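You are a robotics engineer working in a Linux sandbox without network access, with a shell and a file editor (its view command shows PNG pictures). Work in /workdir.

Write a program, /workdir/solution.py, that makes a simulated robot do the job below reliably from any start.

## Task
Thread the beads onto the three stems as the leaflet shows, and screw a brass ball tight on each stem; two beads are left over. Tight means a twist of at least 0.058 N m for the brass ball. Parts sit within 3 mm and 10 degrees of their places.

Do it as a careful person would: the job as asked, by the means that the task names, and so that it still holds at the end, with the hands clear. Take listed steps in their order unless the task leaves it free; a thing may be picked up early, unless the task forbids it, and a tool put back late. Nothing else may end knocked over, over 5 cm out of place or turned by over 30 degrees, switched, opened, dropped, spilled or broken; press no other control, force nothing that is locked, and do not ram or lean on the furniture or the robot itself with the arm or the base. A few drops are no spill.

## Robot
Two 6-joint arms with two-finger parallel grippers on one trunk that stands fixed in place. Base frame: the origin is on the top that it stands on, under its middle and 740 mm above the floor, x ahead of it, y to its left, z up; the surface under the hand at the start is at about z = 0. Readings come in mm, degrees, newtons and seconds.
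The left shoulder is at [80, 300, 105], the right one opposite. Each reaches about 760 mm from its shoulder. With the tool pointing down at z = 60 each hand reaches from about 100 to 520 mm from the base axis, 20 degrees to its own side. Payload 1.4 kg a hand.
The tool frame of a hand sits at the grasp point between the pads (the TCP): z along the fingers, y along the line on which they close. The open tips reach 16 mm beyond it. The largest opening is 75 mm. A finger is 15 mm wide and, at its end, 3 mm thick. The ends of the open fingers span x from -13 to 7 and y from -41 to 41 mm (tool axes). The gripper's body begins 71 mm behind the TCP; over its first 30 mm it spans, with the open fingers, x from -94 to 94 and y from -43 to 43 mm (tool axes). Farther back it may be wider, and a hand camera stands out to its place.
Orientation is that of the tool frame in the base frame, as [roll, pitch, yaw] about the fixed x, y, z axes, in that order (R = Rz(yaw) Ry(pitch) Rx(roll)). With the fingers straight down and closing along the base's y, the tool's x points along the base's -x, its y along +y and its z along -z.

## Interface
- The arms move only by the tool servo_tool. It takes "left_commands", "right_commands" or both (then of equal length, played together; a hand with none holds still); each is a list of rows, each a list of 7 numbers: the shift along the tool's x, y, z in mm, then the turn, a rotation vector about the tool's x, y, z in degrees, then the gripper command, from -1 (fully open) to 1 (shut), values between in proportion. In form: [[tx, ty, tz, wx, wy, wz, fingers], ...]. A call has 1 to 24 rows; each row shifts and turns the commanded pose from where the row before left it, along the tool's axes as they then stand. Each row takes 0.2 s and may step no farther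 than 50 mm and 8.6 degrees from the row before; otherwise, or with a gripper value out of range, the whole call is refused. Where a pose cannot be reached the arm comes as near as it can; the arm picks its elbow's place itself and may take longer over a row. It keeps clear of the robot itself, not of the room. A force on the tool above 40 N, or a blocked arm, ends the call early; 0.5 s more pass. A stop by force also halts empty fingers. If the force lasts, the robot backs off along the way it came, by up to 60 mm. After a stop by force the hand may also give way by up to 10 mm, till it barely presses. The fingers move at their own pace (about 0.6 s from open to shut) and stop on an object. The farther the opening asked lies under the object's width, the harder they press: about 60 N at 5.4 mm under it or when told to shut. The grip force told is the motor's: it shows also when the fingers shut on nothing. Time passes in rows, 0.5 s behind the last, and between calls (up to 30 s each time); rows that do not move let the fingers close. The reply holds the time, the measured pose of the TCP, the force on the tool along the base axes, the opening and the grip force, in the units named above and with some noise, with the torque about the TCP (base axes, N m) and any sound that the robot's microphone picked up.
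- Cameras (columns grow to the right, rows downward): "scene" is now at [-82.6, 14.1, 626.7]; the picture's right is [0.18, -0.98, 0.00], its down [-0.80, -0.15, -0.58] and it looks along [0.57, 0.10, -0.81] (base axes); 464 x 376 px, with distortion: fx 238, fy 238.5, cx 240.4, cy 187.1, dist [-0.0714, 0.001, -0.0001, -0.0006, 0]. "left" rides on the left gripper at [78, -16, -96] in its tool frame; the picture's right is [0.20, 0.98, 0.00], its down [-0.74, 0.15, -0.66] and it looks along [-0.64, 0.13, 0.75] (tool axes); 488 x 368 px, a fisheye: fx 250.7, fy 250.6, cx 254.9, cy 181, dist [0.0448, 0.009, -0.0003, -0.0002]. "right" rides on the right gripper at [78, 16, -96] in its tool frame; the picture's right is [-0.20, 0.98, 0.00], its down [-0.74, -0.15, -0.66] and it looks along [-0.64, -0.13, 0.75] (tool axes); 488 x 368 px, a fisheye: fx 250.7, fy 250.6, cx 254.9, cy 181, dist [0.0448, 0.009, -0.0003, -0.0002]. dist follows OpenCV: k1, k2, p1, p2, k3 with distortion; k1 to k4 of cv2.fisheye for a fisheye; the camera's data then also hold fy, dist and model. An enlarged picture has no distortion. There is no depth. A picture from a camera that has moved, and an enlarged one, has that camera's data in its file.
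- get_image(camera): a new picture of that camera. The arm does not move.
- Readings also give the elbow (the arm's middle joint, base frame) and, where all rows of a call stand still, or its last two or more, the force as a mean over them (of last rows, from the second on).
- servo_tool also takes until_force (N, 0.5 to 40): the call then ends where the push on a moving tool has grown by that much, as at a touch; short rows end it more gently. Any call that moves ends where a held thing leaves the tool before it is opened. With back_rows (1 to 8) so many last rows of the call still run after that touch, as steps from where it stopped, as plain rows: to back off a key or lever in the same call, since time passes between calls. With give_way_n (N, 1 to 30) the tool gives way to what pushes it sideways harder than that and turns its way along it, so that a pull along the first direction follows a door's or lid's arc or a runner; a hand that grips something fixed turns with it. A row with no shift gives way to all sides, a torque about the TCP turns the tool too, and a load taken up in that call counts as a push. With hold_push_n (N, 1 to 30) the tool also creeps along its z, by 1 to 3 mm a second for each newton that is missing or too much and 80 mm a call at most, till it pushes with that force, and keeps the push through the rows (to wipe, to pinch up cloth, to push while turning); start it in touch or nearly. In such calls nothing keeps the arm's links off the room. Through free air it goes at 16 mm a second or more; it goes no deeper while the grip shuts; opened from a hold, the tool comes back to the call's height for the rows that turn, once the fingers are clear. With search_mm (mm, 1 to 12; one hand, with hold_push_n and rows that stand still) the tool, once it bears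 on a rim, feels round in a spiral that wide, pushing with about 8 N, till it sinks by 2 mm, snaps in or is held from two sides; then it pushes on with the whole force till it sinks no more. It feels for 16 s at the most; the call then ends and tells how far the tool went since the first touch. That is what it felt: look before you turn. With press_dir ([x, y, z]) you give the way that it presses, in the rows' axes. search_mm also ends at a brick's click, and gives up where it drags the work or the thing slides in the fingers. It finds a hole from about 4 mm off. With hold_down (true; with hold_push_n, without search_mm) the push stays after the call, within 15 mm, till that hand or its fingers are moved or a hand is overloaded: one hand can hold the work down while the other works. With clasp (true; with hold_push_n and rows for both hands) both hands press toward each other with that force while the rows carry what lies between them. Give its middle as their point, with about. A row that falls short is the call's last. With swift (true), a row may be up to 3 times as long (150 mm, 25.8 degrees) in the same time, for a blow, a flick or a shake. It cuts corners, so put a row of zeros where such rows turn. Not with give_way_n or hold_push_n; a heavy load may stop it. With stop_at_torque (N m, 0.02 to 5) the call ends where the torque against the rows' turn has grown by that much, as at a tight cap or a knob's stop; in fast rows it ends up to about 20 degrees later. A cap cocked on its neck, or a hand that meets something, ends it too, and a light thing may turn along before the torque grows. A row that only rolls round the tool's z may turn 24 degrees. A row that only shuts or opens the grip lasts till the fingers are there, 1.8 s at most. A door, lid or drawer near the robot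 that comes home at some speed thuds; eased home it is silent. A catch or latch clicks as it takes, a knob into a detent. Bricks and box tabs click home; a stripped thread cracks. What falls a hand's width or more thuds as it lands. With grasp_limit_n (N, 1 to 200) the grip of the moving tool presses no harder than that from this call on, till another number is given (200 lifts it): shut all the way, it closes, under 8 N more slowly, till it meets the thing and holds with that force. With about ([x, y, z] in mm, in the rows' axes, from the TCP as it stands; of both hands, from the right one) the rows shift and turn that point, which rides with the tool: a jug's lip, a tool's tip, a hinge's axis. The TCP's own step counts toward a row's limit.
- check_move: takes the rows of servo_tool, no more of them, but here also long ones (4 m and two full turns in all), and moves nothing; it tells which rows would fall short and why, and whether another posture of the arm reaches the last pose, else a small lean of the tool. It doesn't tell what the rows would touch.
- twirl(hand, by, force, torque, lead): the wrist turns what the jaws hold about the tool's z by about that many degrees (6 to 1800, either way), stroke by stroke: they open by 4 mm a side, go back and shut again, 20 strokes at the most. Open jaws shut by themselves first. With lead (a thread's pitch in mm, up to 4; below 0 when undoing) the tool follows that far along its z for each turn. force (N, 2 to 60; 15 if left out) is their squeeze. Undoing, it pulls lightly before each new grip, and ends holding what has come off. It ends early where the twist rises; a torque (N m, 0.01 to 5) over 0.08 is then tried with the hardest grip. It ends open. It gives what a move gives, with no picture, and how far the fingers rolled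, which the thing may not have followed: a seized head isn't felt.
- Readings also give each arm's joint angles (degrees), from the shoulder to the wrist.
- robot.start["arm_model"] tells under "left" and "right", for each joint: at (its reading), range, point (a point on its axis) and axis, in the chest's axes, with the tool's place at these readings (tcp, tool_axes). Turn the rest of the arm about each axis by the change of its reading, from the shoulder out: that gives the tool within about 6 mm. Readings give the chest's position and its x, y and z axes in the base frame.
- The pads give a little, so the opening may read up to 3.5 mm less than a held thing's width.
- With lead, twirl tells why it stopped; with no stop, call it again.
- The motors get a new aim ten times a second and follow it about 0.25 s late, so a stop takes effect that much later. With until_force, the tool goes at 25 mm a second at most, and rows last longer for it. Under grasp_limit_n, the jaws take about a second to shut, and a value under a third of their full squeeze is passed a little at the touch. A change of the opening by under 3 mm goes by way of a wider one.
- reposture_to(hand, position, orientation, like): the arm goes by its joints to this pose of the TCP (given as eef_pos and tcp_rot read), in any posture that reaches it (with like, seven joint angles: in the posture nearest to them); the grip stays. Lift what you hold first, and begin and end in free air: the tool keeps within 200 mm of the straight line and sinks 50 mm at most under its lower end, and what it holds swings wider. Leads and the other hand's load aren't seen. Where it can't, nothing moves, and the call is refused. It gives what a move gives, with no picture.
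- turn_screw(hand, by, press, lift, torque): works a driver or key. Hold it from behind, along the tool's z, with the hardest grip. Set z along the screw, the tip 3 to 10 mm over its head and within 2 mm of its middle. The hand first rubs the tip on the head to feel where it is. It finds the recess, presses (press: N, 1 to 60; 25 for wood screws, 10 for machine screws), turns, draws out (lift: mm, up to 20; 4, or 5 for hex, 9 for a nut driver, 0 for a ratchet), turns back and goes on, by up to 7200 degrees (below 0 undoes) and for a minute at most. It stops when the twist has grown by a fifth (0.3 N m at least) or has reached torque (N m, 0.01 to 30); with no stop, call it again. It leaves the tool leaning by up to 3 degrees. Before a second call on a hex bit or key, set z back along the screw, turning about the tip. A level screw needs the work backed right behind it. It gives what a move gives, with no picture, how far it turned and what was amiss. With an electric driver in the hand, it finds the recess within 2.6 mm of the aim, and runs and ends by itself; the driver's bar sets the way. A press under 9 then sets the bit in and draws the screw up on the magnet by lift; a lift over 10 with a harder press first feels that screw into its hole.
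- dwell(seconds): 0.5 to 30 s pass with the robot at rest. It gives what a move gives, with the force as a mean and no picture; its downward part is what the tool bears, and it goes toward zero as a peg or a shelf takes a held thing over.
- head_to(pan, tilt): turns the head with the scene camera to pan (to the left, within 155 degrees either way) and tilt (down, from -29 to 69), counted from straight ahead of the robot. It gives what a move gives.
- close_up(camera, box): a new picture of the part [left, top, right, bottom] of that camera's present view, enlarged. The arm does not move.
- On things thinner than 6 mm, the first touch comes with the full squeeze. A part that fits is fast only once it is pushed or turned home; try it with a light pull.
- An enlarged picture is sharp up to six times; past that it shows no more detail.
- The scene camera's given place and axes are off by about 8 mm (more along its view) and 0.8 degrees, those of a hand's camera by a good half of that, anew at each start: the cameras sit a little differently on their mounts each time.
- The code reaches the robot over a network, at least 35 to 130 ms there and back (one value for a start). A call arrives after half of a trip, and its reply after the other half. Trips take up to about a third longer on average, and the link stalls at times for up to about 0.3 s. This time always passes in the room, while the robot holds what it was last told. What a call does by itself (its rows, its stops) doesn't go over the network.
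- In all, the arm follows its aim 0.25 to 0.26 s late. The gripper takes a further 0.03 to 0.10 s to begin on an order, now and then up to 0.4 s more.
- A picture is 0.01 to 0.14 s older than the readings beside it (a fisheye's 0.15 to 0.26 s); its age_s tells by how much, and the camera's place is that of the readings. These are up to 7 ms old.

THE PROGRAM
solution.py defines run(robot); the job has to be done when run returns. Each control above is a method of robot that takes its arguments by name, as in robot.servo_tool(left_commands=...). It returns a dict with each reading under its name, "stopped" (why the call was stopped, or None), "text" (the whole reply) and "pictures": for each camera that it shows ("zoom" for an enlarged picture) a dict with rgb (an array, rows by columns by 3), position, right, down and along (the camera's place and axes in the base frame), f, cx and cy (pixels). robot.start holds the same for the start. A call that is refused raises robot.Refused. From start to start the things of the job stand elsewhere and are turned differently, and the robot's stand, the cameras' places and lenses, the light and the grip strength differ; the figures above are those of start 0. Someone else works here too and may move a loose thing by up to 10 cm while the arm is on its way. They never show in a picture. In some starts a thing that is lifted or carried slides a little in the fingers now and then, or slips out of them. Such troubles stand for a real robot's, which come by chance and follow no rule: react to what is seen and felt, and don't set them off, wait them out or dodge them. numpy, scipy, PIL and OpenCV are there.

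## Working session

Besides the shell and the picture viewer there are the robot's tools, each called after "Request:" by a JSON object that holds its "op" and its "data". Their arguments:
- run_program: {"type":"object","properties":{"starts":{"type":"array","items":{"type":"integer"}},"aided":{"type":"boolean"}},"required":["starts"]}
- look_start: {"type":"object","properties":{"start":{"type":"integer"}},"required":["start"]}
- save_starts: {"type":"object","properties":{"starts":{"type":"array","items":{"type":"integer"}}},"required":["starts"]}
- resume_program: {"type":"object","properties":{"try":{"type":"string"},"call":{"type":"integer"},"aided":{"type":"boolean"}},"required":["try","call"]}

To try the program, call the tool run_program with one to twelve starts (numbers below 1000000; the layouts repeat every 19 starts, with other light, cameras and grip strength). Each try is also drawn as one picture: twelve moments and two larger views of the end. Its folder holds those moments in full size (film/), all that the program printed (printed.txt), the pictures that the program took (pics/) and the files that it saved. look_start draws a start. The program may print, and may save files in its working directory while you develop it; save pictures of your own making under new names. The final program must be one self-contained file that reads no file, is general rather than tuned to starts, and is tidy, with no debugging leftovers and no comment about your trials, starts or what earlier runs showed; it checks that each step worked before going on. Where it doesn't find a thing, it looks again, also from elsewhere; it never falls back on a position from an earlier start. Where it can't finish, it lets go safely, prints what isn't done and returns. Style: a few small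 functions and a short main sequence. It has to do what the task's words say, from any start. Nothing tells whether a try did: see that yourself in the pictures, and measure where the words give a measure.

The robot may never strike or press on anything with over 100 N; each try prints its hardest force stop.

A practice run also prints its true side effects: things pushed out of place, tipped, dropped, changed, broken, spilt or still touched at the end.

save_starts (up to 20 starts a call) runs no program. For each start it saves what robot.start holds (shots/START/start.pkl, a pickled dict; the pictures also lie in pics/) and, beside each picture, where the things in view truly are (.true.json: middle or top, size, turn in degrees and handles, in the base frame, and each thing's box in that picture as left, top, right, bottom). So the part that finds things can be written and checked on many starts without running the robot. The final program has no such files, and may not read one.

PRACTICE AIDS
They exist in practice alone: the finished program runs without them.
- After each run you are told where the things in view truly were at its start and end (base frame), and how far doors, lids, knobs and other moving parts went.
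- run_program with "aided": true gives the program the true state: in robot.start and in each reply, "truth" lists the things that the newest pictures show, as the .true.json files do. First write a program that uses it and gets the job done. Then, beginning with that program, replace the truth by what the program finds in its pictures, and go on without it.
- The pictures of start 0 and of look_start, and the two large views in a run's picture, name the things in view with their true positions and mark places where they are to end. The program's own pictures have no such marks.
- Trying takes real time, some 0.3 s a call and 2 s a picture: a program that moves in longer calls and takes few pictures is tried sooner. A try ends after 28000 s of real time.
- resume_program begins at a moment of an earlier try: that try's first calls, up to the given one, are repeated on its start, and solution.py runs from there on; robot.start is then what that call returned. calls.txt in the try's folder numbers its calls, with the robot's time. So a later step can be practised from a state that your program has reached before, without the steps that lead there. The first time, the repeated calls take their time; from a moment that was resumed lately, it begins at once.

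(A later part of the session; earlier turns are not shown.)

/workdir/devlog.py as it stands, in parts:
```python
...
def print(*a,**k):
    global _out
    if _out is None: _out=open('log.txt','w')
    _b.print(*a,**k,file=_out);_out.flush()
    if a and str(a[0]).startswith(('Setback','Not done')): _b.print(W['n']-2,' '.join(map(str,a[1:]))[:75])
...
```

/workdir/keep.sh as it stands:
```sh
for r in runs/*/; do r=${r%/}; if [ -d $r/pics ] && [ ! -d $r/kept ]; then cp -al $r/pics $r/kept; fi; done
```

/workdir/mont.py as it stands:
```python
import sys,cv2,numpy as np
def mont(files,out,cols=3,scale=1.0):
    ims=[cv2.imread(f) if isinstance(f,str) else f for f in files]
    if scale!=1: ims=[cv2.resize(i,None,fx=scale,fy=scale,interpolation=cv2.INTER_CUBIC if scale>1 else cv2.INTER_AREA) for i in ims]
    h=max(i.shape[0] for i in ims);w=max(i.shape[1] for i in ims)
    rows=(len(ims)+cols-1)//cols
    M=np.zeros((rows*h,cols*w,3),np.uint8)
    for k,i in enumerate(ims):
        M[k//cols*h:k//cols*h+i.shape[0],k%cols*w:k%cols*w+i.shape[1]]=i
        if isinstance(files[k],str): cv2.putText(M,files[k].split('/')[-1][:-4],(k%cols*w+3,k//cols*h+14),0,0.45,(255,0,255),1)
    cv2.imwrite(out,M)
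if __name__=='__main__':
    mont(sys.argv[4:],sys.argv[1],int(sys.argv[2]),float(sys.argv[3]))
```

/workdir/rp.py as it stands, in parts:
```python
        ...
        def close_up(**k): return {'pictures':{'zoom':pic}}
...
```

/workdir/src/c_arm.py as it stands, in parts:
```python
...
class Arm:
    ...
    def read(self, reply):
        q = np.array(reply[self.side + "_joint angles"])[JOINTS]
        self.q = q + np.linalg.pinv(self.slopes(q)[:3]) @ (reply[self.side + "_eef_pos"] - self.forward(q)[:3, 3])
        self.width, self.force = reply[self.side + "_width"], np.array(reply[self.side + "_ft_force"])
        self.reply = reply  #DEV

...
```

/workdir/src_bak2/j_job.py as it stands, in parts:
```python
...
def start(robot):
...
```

View /workdir/v/a.png

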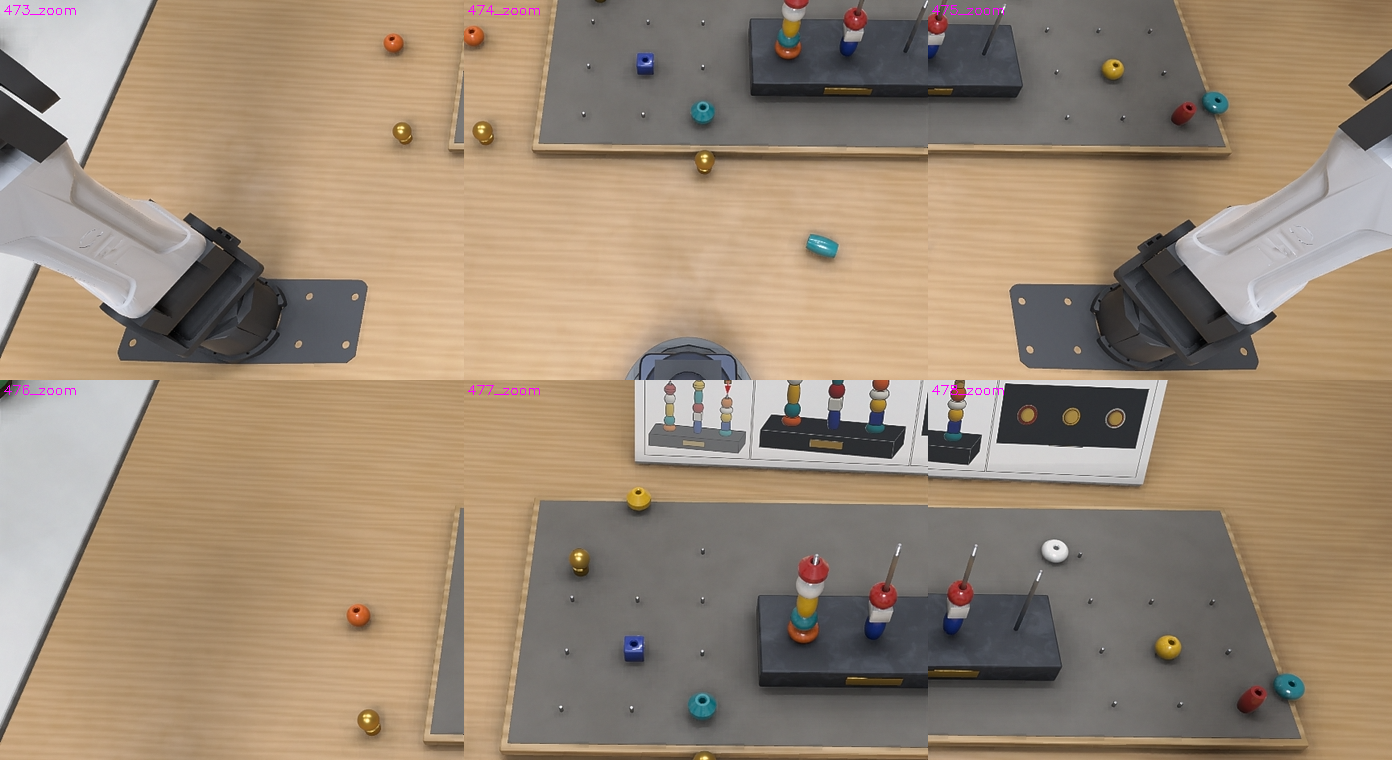

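```bash
cd /workdir && sed -n 150,200p runs/035_start315/calls.txt | awk '{printf "%s | ", $0}'; echo; cat runs/035_start315/printed.txt; ls runs/035_start315/film; ls runs/035_start315/kept | grep png | sort -n | awk -F_ '$1>=160 && $1<=240' | tr '\n' ' '; cat dev/m2.py | head -40; cat build.py
```

```text
150 233.2 s servo_tool | 151 235.6 s servo_tool | 152 235.7 s close_up | 153 238.9 s check_move | 154 240.3 s servo_tool | 155 241.1 s reposture_to | 156 242.0 s servo_tool | 157 246.5 s servo_tool | 158 249.3 s servo_tool | 159 249.4 s close_up | 160 274.7 s check_move | 161 277.1 s servo_tool | 162 279.9 s servo_tool | 163 281.3 s servo_tool | 164 283.1 s servo_tool | 165 285.9 s servo_tool | 166 286.0 s close_up | 167 288.3 s check_move | 168 289.1 s reposture_to | 169 291.1 s servo_tool | 170 296.3 s servo_tool | 171 299.1 s servo_tool | 172 301.7 s servo_tool | 173 303.1 s servo_tool | 174 304.3 s servo_tool | 175 307.1 s servo_tool | 176 311.2 s check_move | 177 311.4 s check_move | 178 312.7 s servo_tool | 179 313.5 s reposture_to | 180 316.6 s servo_tool | 181 316.6 s close_up | 182 320.2 s check_move | 183 322.2 s servo_tool | 184 324.8 s servo_tool | 185 326.2 s servo_tool | 186 327.8 s servo_tool | 187 328.6 s reposture_to | 188 331.0 s servo_tool | 189 331.8 s reposture_to | 190 332.9 s servo_tool | 191 338.3 s servo_tool | 192 339.1 s servo_tool | 193 339.2 s get_image | 194 339.3 s close_up | 195 339.4 s close_up | 196 339.5 s close_up | 197 339.6 s close_up | 198 339.7 s close_up | 199 339.8 s close_up | 200 339.9 s close_up | 
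Setback: stopped in row 4 (right hand): the force on the tool passed its limit at 42 N (the readings are from after the stop) (hand on the robot's body); the commanded pose is now the measured one
00_0s.png
01_68s.png
02_131s.png
03_189s.png
04_307s.png
05_476s.png
06_727s.png
07_948s.png
08_1175s.png
09_1379s.png
10_1705s.png
11_2099s.png
167_zoom.png 169_zoom.png 170_zoom.png 173_zoom.png 176_zoom.png 185_zoom.png 193_zoom.png 210_zoom.png 223_scene.png 224_zoom.png 225_zoom.png 226_zoom.png 227_zoom.png 228_zoom.png 229_zoom.png 230_zoom.png 231_zoom.png 232_zoom.png 233_zoom.png 238_zoom.png W['most']=14
def only_fetch(arms,table,again,kind,stem):
    arm=fetch(arms,table,kind,stem);print('FETCHED')
    set_down(arms,arm,table)
def run(robot):
    arms,table=[Arm(robot,side) for side in("left","right")],Table()
    persist(arms,table,get_ready)
    def hard(t):
        b=apply(inv(table.base),t.centre)
        return min(norm(t.centre[:2]-a.points[0,:2]) for a in arms)<150 or 0<b[0]<85 and abs(b[1])<90 or t.shape=='barrel' and abs(t.pose[2,2])<.5
    steps=[(put_on_stem,k,s) for s in range(3) for k in STACKS[s] if any(hard(t) for t in table.loose(k))]
    balls=[t.centre.copy() for t in table.loose(BALL)];easy=[t.centre.copy() for t in table.loose(BALL) if not hard(t)]
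    _b.print('hard',[s[1] for s in steps],len(balls),len(easy))
    if len(easy)<3:
        loose=table.loose
        table.loose=lambda kind:[t for t in loose(kind) if kind!=BALL or all(norm(t.centre-e)>25 for e in easy)]
        steps.append((only_fetch,BALL,1))
    for s in steps:
        if not persist(arms,table,*s): _b.print('FAILED',s[1])
    persist(arms,table,stand_clear)
"""python3 build.py [dev/main.py]  -> solution.py (dev build with a dev main + recorder, or the final build)"""
import sys,glob,re
def source(dev=True):
    s=''.join(open(f).read() for f in sorted(glob.glob('/workdir/src/*.py')))
    if not dev: s=''.join(l for l in s.splitlines(True) if '#DEV' not in l)
    return s
if __name__=='__main__':
    if sys.argv[1:]==['final']: s=source(False)
    else: s=source()+'\nnp.set_printoptions(precision=2,suppress=True,linewidth=200)\n'+''.join(open(f).read() for f in sys.argv[1:])+open('devlog.py').read()
    compile(s,'solution.py','exec');open('solution.py','w').write(s);print(len(s.splitlines()),'lines')
```

```bash
cd /workdir && cat > solution.py <<'E'
def run(robot):
    print({k:v for k,v in robot.start.items() if k not in ('pictures','arm_model')})
    robot.head_to(pan=-45,tilt=69)
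    robot.get_image(camera='scene')
    robot.close_up(camera='scene',box=[100,80,380,320])
    robot.get_image(camera='right')
    robot.get_image(camera='left')
E
```

```text
(no output)
```

Request:
{"op": "resume_program", "data": {"try": "035_start315", "call": 186}}

```text
start 315: the program ran to its end; ended at 330 s after 5 calls; force stops 1, the hardest at 42 N; side effects: none; picture: runs/037_start315/film.png
truly, at the start (base frame, mm): orange disc bead middle [212.0, 96.0, 11.0], turned -68.0 degrees; teal round bead middle [230.0, -221.0, 21.0], turned -180.0 degrees; yellow barrel bead middle [405.0, -400.0, 8.0], turned -176.0 degrees; white round bead middle [439.0, -316.0, 21.0], turned -38.0 degrees; red double-cone bead middle [308.0, 40.0, 22.0], turned -90.0 degrees; blue barrel bead middle [308.0, -230.0, 25.0], turned -90.0 degrees; white cube bead middle [308.0, 150.0, 20.0], turned -90.0 degrees; red round bead middle [275.0, 192.0, 21.0], turned -49.0 degrees; teal barrel bead middle [255.0, -285.0, 25.0], turned -90.0 degrees; yellow double-cone bead middle [432.0, 87.0, 22.0], turned -92.0 degrees; teal disc bead middle [282.0, -398.0, 6.0], turned -75.0 degrees; blue cube bead middle [334.0, 103.0, 20.0], turned -94.0 degrees; yellow round bead middle [340.0, -291.0, 21.0], turned 156.0 degrees; white disc bead middle [420.0, -257.0, 18.0], turned 2.0 degrees; orange round bead middle [404.0, 141.0, 21.0], turned 60.0 degrees; brass ball middle [208.0, -97.0, 13.0], turned -152.0 degrees
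truly, at the end (base frame, mm): orange disc bead middle [315.0, -39.0, 42.0], turned 102.0 degrees; teal round bead middle [314.0, -39.0, 56.0], turned -101.0 degrees; yellow barrel bead middle [145.0, -44.0, 8.0], turned -19.0 degrees; white round bead middle [439.0, -316.0, 21.0], turned -38.0 degrees; red double-cone bead middle [308.0, 40.0, 22.0], turned -90.0 degrees; white cube bead middle [308.0, 150.0, 20.0], turned -90.0 degrees; red round bead middle [275.0, 192.0, 21.0], turned -49.0 degrees; yellow double-cone bead middle [432.0, 87.0, 22.0], turned -92.0 degrees; blue cube bead middle [334.0, 103.0, 20.0], turned -94.0 degrees; yellow round bead middle [340.0, -291.0, 21.0], turned 156.0 degrees; white disc bead middle [420.0, -257.0, 18.0], turned 2.0 degrees; orange round bead middle [404.0, 141.0, 21.0], turned 60.0 degrees; brass ball middle [208.0, -97.0, 13.0], turned -152.0 degrees; brass ball middle [249.0, -153.0, 25.0], turned -174.0 degrees; brass ball middle [160.0, -305.0, 13.0], turned -120.0 degrees; teal double-cone bead middle [255.0, 40.0, 22.0], turned -90.0 degrees
{'stopped': "stopped in row 4 (right hand): the force on the tool passed its limit at 42 N (the readings are from after the stop) (hand on the robot's body); the commanded pose is now the measured one", 'text': "time: 327.8\nleft_eef_pos: [184.4, 535.5, 220.2]\nleft_tcp_rot: [179.6, 20.0, -118.2]\nleft_ft_force: [0.3, -0.6, -0.1]\nleft_mean force: [0.93, 0.79, 0.31]\nleft_ft_torque: [-0.01, 0.02, -0.01]\nleft_width: 36.7\nleft_grip_force: 0.0\nleft_joint angles: [-61.9, -6.2, 0.0, 88.2, 78.0, 90.4, -0.1]\nleft_elbow: [57.1, 290.6, 364.8]\nright_eef_pos: [134.1, -55.0, 32.6]\nright_tcp_rot: [177.4, 37.9, -110.6]\nright_ft_force: [0.2, -1.0, 6.2]\nright_mean force: [-1.31, -3.89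, 39.53]\nright_ft_torque: [-1.25, 0.52, 0.16]\nright_width: 30.1\nright_grip_force: 0.1\nright_joint angles: [72.2, -24.8, 0.0, 150.8, 15.9, 89.1, 2.2]\nright_elbow: [31.4, -387.7, 345.6]\nright joints allow a turn about the tool's z of: [120.0, -130.0]\nchest position: [-0.1, 0.1, 104.9]\nchest axes: [[1.0, 0.0, 0.0], [0.0, 1.0, 0.0], [0.0, 0.0, 1.0]]\nhead pan, tilt: [0.0, 58.0]\nstops so far: 1, the hardest at 42 N\nstopped in row 4 (right hand): the force on the tool passed its limit at 42 N (the readings are from after the stop) (hand on the robot's body); the commanded pose is now the measured one", 'time': 327.8, 'left_eef_pos': [184.4, 535.5, 220.2], 'left_tcp_rot': [179.6, 20.0, -118.2], 'left_ft_force': [0.3, -0.6, -0.1], 'left_mean force': [0.93, 0.79, 0.31], 'left_ft_torque': [-0.01, 0.02, -0.01], 'left_width': 36.7, 'left_grip_force': 0.0, 'left_joint angles': [-61.9, -6.2, 0.0, 88.2, 78.0, 90.4, -0.1], 'left_elbow': [57.1, 290.6, 364.8], 'right_eef_pos': [134.1, -55.0, 32.6], 'right_tcp_rot': [177.4, 37.9, -110.6], 'right_ft_force': [0.2, -1.0, 6.2], 'right_mean force': [-1.31, -3.89, 39.53], 'right_ft_torque': [-1.25, 0.52, 0.16], 'right_width': 30.1, 'right_grip_force': 0.1, 'right_joint angles': [72.2, -24.8, 0.0, 150.8, 15.9, 89.1, 2.2], 'right_elbow': [31.4, -387.7, 345.6], "right joints allow a turn about the tool's z of": [120.0, -130.0], 'chest position': [-0.1, 0.1, 104.9], 'chest axes': [[1.0, 0.0, 0.0], [0.0, 1.0, 0.0], [0.0, 0.0, 1.0]], 'head pan, tilt': [0.0, 58.0], 'stops so far': '1, the hardest at 42 N', 'stopped in row 4 (right hand)': "the force on the tool passed its limit at 42 N (the readings are from after the stop) (hand on the robot's body); the commanded pose is now the measured one"}
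```

```bash
cd /workdir && cp final_v1.py solution.py && sh keep.sh; ls runs | tail -2; ls runs/036*/pics | tail -20
```

```text
035_start322
037_start315ls: cannot access 'runs/036*/pics': No such file or directory
```

```bash
cd /workdir && ls runs/037*/ runs/037*/pics runs/037*/film | tail -40; export OMP_NUM_THREADS=1; python3 mont.py v/a.png 2 1.6 $(ls runs/037*/pics/*.png | tail -4)
```

```text
runs/037_start315/:
calls.txt
film
film.png
kept
pics
printed.txt
solution.py

runs/037_start315/film:
00_0s.png
01_31s.png
02_51s.png
03_74s.png
04_95s.png
05_123s.png
06_148s.png
07_180s.png
08_211s.png
09_249s.png
10_307s.png
11_330s.png

runs/037_start315/pics:
220_scene.json
220_scene.png
221_zoom.json
221_zoom.png
222_right.json
222_right.png
223_left.json
223_left.png
```

View /workdir/v/a.png

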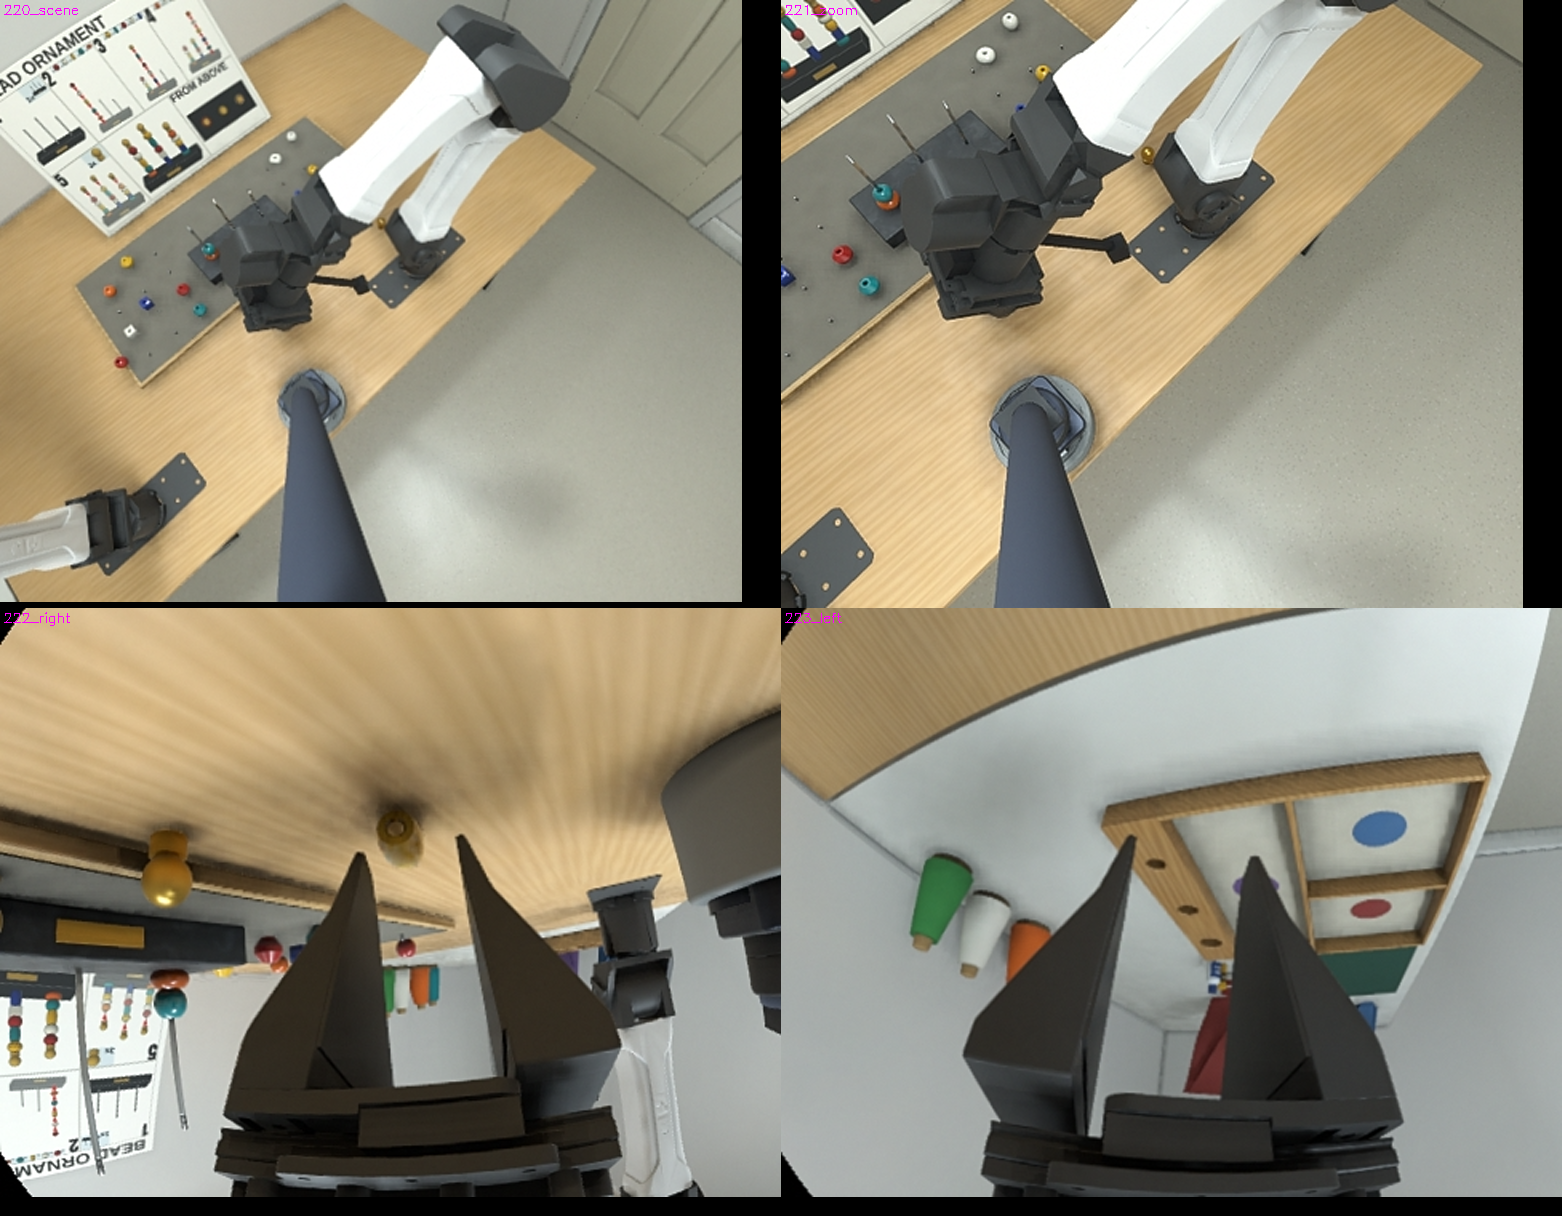

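View /workdir/runs/037_start315/film.png

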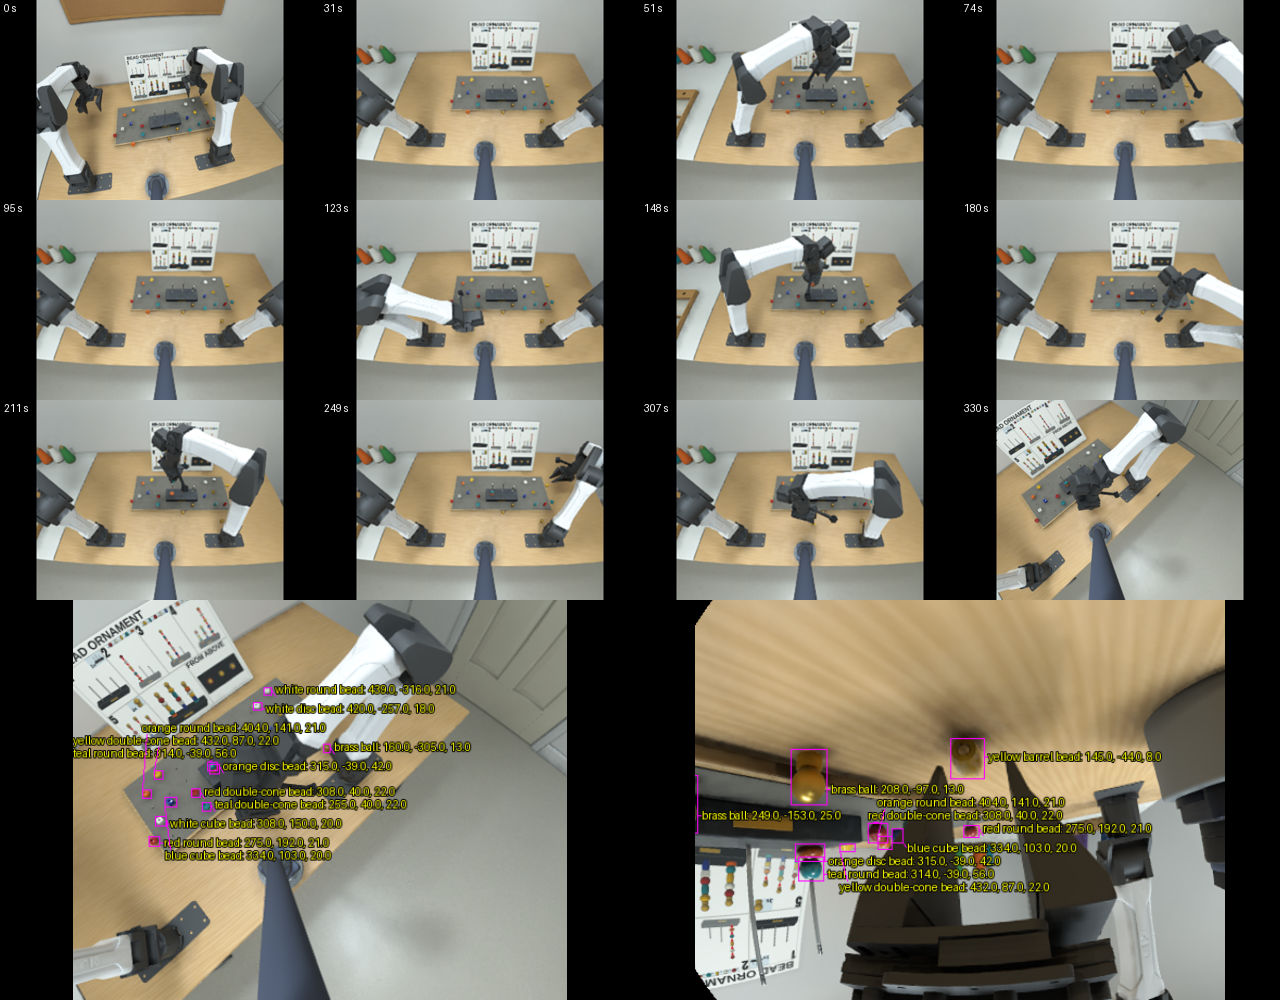

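```bash
cd /workdir && cat > solution.py <<'E'
import numpy as np
from scipy.spatial.transform import Rotation
def run(robot):
    s=robot.start;R=Rotation.from_euler('xyz',s['right_tcp_rot'],degrees=True).as_matrix();p=np.array(s['right_eef_pos'])
    def check(d,n=1): return robot.check_move(right_commands=[[*(R.T@np.array(x)).round(1),0,0,0,0] for x in d])['text']
    print(check([[0,0,-2]]*20))
    for d in ([0,0,0],[15,0,0],[30,0,0],[45,0,0],[60,0,0],[-15,0,0],[-30,0,0],[0,15,0],[0,30,0],[0,60,0],[0,-15,0],[0,-30,0]):
        t=check([[0,0,40],d]+[[0,0,-4]]*22)
        i=t.find('row');print(d,t[:260].replace('\n',' '))
E
```

```text
(no output)
```

Request:
{"op": "resume_program", "data": {"try": "035_start315", "call": 186}}

```text
start 315: the program ran to its end; ended at 329 s after 13 calls; force stops 1, the hardest at 42 N; side effects: none; picture: runs/038_start315/film.png
truly, at the start (base frame, mm): orange disc bead middle [212.0, 96.0, 11.0], turned -68.0 degrees; teal round bead middle [230.0, -221.0, 21.0], turned -180.0 degrees; yellow barrel bead middle [405.0, -400.0, 8.0], turned -176.0 degrees; white round bead middle [439.0, -316.0, 21.0], turned -38.0 degrees; red double-cone bead middle [308.0, 40.0, 22.0], turned -90.0 degrees; blue barrel bead middle [308.0, -230.0, 25.0], turned -90.0 degrees; white cube bead middle [308.0, 150.0, 20.0], turned -90.0 degrees; red round bead middle [275.0, 192.0, 21.0], turned -49.0 degrees; teal barrel bead middle [255.0, -285.0, 25.0], turned -90.0 degrees; yellow double-cone bead middle [432.0, 87.0, 22.0], turned -92.0 degrees; teal disc bead middle [282.0, -398.0, 6.0], turned -75.0 degrees; blue cube bead middle [334.0, 103.0, 20.0], turned -94.0 degrees; yellow round bead middle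 [340.0, -291.0, 21.0], turned 156.0 degrees; white disc bead middle [420.0, -257.0, 18.0], turned 2.0 degrees; orange round bead middle [404.0, 141.0, 21.0], turned 60.0 degrees; brass ball middle [208.0, -97.0, 13.0], turned -152.0 degrees
truly, at the end (base frame, mm): orange disc bead middle [315.0, -39.0, 42.0], turned 102.0 degrees; teal round bead middle [314.0, -39.0, 56.0], turned -101.0 degrees; yellow barrel bead middle [145.0, -44.0, 8.0], turned -19.0 degrees; white round bead middle [439.0, -316.0, 21.0], turned -38.0 degrees; red double-cone bead middle [308.0, 40.0, 22.0], turned -90.0 degrees; blue barrel bead middle [308.0, -230.0, 25.0], turned -90.0 degrees; white cube bead middle [308.0, 150.0, 20.0], turned -90.0 degrees; red round bead middle [275.0, 192.0, 21.0], turned -49.0 degrees; yellow double-cone bead middle [432.0, 87.0, 22.0], turned -92.0 degrees; blue cube bead middle [334.0, 103.0, 20.0], turned -94.0 degrees; yellow round bead middle [340.0, -291.0, 21.0], turned 156.0 degrees; white disc bead middle [420.0, -257.0, 18.0], turned 2.0 degrees; orange round bead middle [404.0, 141.0, 21.0], turned 60.0 degrees; brass ball middle [208.0, -97.0, 13.0], turned -152.0 degrees; brass ball middle [249.0, -153.0, 25.0], turned -174.0 degrees; teal double-cone bead middle [255.0, 40.0, 22.0], turned -90.0 degrees
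every row is in reach
[0, 0, 0] every row is in reach
[15, 0, 0] every row is in reach
[30, 0, 0] every row is in reach
[45, 0, 0] every row is in reach
[60, 0, 0] every row is in reach
[-15, 0, 0] right hand would fall short: row 13, 14, 15, 16, 17, 18, 19, 20, 21, 22, 23, 24 (row 13: the arm would meet the robot's body; short by 4.0 mm and 0.0 degrees; another posture of the arm reaches the last pose)
[-30, 0, 0] right hand would fall short: row 17, 18, 19, 20, 21, 22, 23, 24 (row 17: the arm would meet the robot's body; short by 4.0 mm and 0.0 degrees; another posture of the arm reaches the last pose)
[0, 15, 0] every row is in reach
[0, 30, 0] every row is in reach
[0, 60, 0] every row is in reach
[0, -15, 0] right hand would fall short: row 12, 13, 14, 15, 16, 17, 18, 19, 20, 21, 22, 23, 24 (row 12: the arm would meet the robot's body; short by 4.0 mm and 0.0 degrees; another posture of the arm reaches the last pose)
[0, -30, 0] right hand would fall short: row 12, 13, 14, 15, 16, 17, 18, 19, 20, 21, 22, 23, 24 (row 12: the arm would meet the robot's body; short by 4.0 mm and 0.0 degrees; no clear posture reaches the last pose from here; it does with the tool turned by [-4.0, -11.0, -
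```

```bash
cd /workdir && cp final_v1.py solution.py
```

```text
(no output)
```

```bash
cd /workdir && export OMP_NUM_THREADS=1 OPENBLAS_NUM_THREADS=1 && cat > t_replay.py <<'E'
exec(open('t_b316.py').read().split("if __name__")[0])
import re
def world(run,start):
    S=pickle.load(open(f'shots/{start}/start.pkl','rb'))
    class R: pass
    R.start=S
    N=sorted(int(f.split('/')[-1].split('_')[0]) for f in glob.glob(run+'/kept/*_zoom.json'))
    return R,N
if __name__=='__main__':
    run='runs/035_start316';R,N=world(run,316)
    for n in N:
        p=json.load(open(f'{run}/kept/{n}_zoom.json'))
        print(n,p.get('camera',p.get('of')),round(p['f']),np.round(p['position']),end=' | ')
    print(p.keys())
E
python3 t_replay.py | cut -c1-9000
```

```text
Traceback (most recent call last):
  File "/workdir/t_replay.py", line 12, in <module>
    p=json.load(open(f'{run}/kept/{n}_zoom.json'))
                ~~~~^^^^^^^^^^^^^^^^^^^^^^^^^^^^^
FileNotFoundError: [Errno 2] No such file or directory: 'runs/035_start316/kept/8_zoom.json'
```

```bash
cd /workdir && export OMP_NUM_THREADS=1 OPENBLAS_NUM_THREADS=1 && sed -i "s|kept/{n}_zoom|kept/{n:03d}_zoom|g" t_replay.py t_b316.py && python3 t_replay.py | sed 's/None //g; s/  */ /g' | cut -c1-9000
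```

```text
8 701 [-86. -0. 622.] | 9 753 [-86. -0. 622.] | 10 698 [-86. -0. 622.] | 11 833 [-86. -0. 622.] | 12 886 [-86. -0. 622.] | 13 831 [-86. -0. 622.] | 14 557 [-86. -0. 622.] | 15 613 [-86. -0. 622.] | 16 557 [-86. -0. 622.] | 17 1103 [-86. -0. 622.] | 24 645 [179. 285. 242.] | 26 780 [178. 285. 241.] | 31 460 [158. 125. 254.] | 34 585 [224. 228. 168.] | 38 572 [114. 10. 274.] | 42 418 [206. 35. 253.] | 52 642 [ 177. -282. 244.] | 54 810 [ 177. -282. 244.] | 59 444 [ 158. -211. 253.] | 62 600 [ 223. -322. 168.] | 66 584 [118. -99. 271.] | 70 424 [ 210. -125. 257.] | 79 961 [157. 106. 135.] | 90 1257 [149. 118. 137.] | 95 394 [202. 34. 241.] | 97 359 [202. 36. 218.] | 98 1282 [202. 36. 218.] | 104 1268 [204. 33. 204.] | 107 1647 [204. 33. 239.] | 119 1039 [ 148. -243. 136.] | 127 1183 [ 162. -101. 180.] | 134 1330 [ 160. -101. 182.] | 140 382 [208. 54. 235.] | 142 339 [208. 55. 211.] | 143 1300 [208. 55. 211.] | 150 1316 [210. 59. 188.] | 153 1512 [209. 56. 220.] | 161 990 [ 326. -203. 140.] | 169 1309 [ 322. -202. 134.] | 174 316 [198. -5. 240.] | 176 278 [203. -7. 216.] | 177 1311 [203. -7. 216.] | 184 1297 [205. -4. 198.] | 188 1546 [204. -5. 234.] | 195 973 [ 296. -253. 138.] | 205 1309 [ 290. -251. 132.] | 211 304 [204. -10. 237.] | 213 271 [203. -9. 214.] | 214 1309 [203. -9. 214.] | 217 1309 [204. -6. 198.] | 221 1487 [206. -6. 234.] | 231 927 [165. 123. 118.] | 242 1267 [192. 164. 114.] | 246 364 [190. 39. 222.] | 248 336 [190. 40. 197.] | 249 1265 [190. 40. 197.] | 255 1264 [193. 36. 180.] | 258 1285 [192. 38. 215.] | 267 990 [ 226. -203. 138.] | 274 1314 [ 222. -206. 133.] | 279 365 [199. -66. 238.] | 282 347 [199. -66. 225.] | 283 1311 [199. -66. 225.] | 286 1299 [204. -62. 208.] | 289 1601 [203. -63. 243.] | 298 910 [176. 184. 115.] | 305 1260 [175. 183.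 112.] | 309 329 [184. -61. 219.] | 311 310 [187. -61. 206.] | 312 1259 [187. -61. 206.] | 319 1246 [191. -65. 188.] | 322 1534 [191. -64. 223.] | 328 962 [ 85. 217. 119.] | 340 1251 [ 81. 217. 122.] | 345 376 [205. -0. 235.] | 347 359 [205. -0. 226.] | 348 1268 [205. -0. 226.] | 350 1283 [207. -5. 211.] | 354 1472 [207. -4. 247.] | 363 1016 [ 165. -157. 135.] | 370 1299 [ 161. -160. 132.] | 374 365 [204. -67. 239.] | 376 344 [203. -65. 225.] | 377 1282 [203. -65. 225.] | 384 1283 [206. -60. 211.] | 387 1499 [207. -61. 243.] | 396 992 [237. 128. 138.] | 402 1252 [238. 127. 133.] | 407 386 [206. 1. 242.] | 409 366 [206. 1. 229.] | 410 1270 [206. 1. 229.] | 419 1270 [208. -4. 213.] | 422 1418 [207. -3. 249.] | 430 993 [ 249. -185. 136.] | 437 1302 [ 246. -186. 132.] | 440 344 [ 203. -100. 239.] | 442 286 [ 203. -101. 199.] | 443 1306 [ 203. -101. 199.] | 450 1302 [207. -98. 184.] | 453 1565 [206. -98. 218.] | 460 989 [186. 172. 118.] | 469 1307 [192. 165. 137.] | 473 302 [207. -79. 234.] | 475 246 [206. -80. 193.] | 476 1278 [206. -80. 193.] | 482 1278 [208. -77. 175.] | 485 1529 [208. -77. 211.] | 493 1006 [ 229. -125. 133.] | 499 1294 [ 232. -130. 144.] | 503 398 [ 208. -119. 248.] | 505 333 [ 208. -119. 205.] | 506 1295 [ 208. -119. 205.] | 509 1297 [ 212. -115. 192.] | 512 1591 [ 212. -116. 226.] | 520 970 [ 340. -199. 138.] | 527 1302 [ 338. -204. 136.] | 531 352 [ 200. -100. 240.] | 533 294 [ 200. -100. 198.] | 534 1320 [ 200. -100. 198.] | 537 1320 [205. -97. 184.] | 540 1490 [204. -97. 218.] | 548 997 [308. 212. 122.] | 556 1268 [311. 213. 122.] | 569 973 [195. 328. 122.] | 583 711 [-86. -0. 622.] | 584 763 [-86. -0. 622.] | 585 709 [-86. -0. 622.] | 586 841 [-86. -0. 622.] | 587 894 [-86. -0. 622.] | 588 839 [-86. -0. 622.] | 589 571 [-86. -0. 622.] | 590 621 [-86.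 -0. 622.] | 591 567 [-86. -0. 622.] | 592 1114 [-86. -0. 622.] | 596 1515 [ 190. -142. 224.] | 600 1510 [ 248. -214. 228.] | 607 989 [268. 231. 123.] | 613 1251 [272. 231. 123.] | 617 268 [246. -9. 243.] | 618 286 [246. -9. 243.] | 619 262 [246. -9. 243.] | 624 711 [-86. 0. 622.] | 625 763 [-86. 0. 622.] | 626 709 [-86. 0. 622.] | 627 841 [-86. 0. 622.] | 628 894 [-86. 0. 622.] | 629 839 [-86. 0. 622.] | 630 571 [-86. 0. 622.] | 631 621 [-86. 0. 622.] | 632 567 [-86. 0. 622.] | 633 1114 [-86. 0. 622.] | 646 1529 [ 191. -143. 225.] | 650 1487 [ 248. -213. 228.] | 657 990 [270. 229. 123.] | 667 1251 [271. 230. 121.] | 670 272 [245. -11. 244.] | 671 275 [245. -11. 244.] | 672 266 [245. -11. 244.] | 677 711 [-86. 0. 622.] | 678 763 [-86. 0. 622.] | 679 709 [-86. 0. 622.] | 680 841 [-86. 0. 622.] | 681 894 [-86. 0. 622.] | 682 839 [-86. 0. 622.] | 683 571 [-86. 0. 622.] | 684 621 [-86. 0. 622.] | 685 567 [-86. 0. 622.] | 686 1114 [-86. 0. 622.] | 699 1492 [ 194. -144. 228.] | 703 1506 [ 248. -213. 228.] | 710 988 [269. 230. 123.] | 719 1254 [270. 230. 120.] | 722 269 [244. -6. 244.] | 723 295 [244. -6. 244.] | 724 264 [244. -6. 244.] | 729 711 [-86. 0. 622.] | 730 763 [-86. 0. 622.] | 731 709 [-86. 0. 622.] | 732 841 [-86. 0. 622.] | 733 894 [-86. 0. 622.] | 734 839 [-86. 0. 622.] | 735 571 [-86. 0. 622.] | 736 621 [-86. 0. 622.] | 737 567 [-86. 0. 622.] | 738 1114 [-86. 0. 622.] | 751 1441 [ 196. -143. 228.] | 755 1487 [ 248. -213. 227.] | 762 995 [269. 229. 121.] | 771 1251 [272. 232. 120.] | 774 269 [245. -9. 245.] | 775 287 [245. -9. 245.] | 776 264 [245. -9. 245.] | 781 711 [-86. 0. 622.] | 782 763 [-86. 0. 622.] | 783 709 [-86. 0. 622.] | 784 841 [-86. 0. 622.] | 785 894 [-86. 0. 622.] | 786 839 [-86. 0. 622.] | 787 571 [-86. 0. 622.] | 788 621 [-86. 0. 622.] | 789 567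 [-86. 0. 622.] | 790 1114 [-86. 0. 622.] | 804 1531 [ 191. -144. 228.] | 808 1510 [ 248. -214. 227.] | 815 968 [268. 232. 122.] | 825 1267 [271. 231. 123.] | 828 272 [246. -11. 246.] | 829 284 [246. -11. 246.] | 830 266 [246. -11. 246.] | 835 711 [-86. 0. 622.] | 836 763 [-86. 0. 622.] | 837 709 [-86. 0. 622.] | 838 841 [-86. 0. 622.] | 839 894 [-86. 0. 622.] | 840 839 [-86. 0. 622.] | 841 571 [-86. 0. 622.] | 842 621 [-86. 0. 622.] | 843 567 [-86. 0. 622.] | 844 1114 [-86. 0. 622.] | dict_keys(['position', 'right', 'down', 'along', 'f', 'cx', 'cy', 'age_s'])
```

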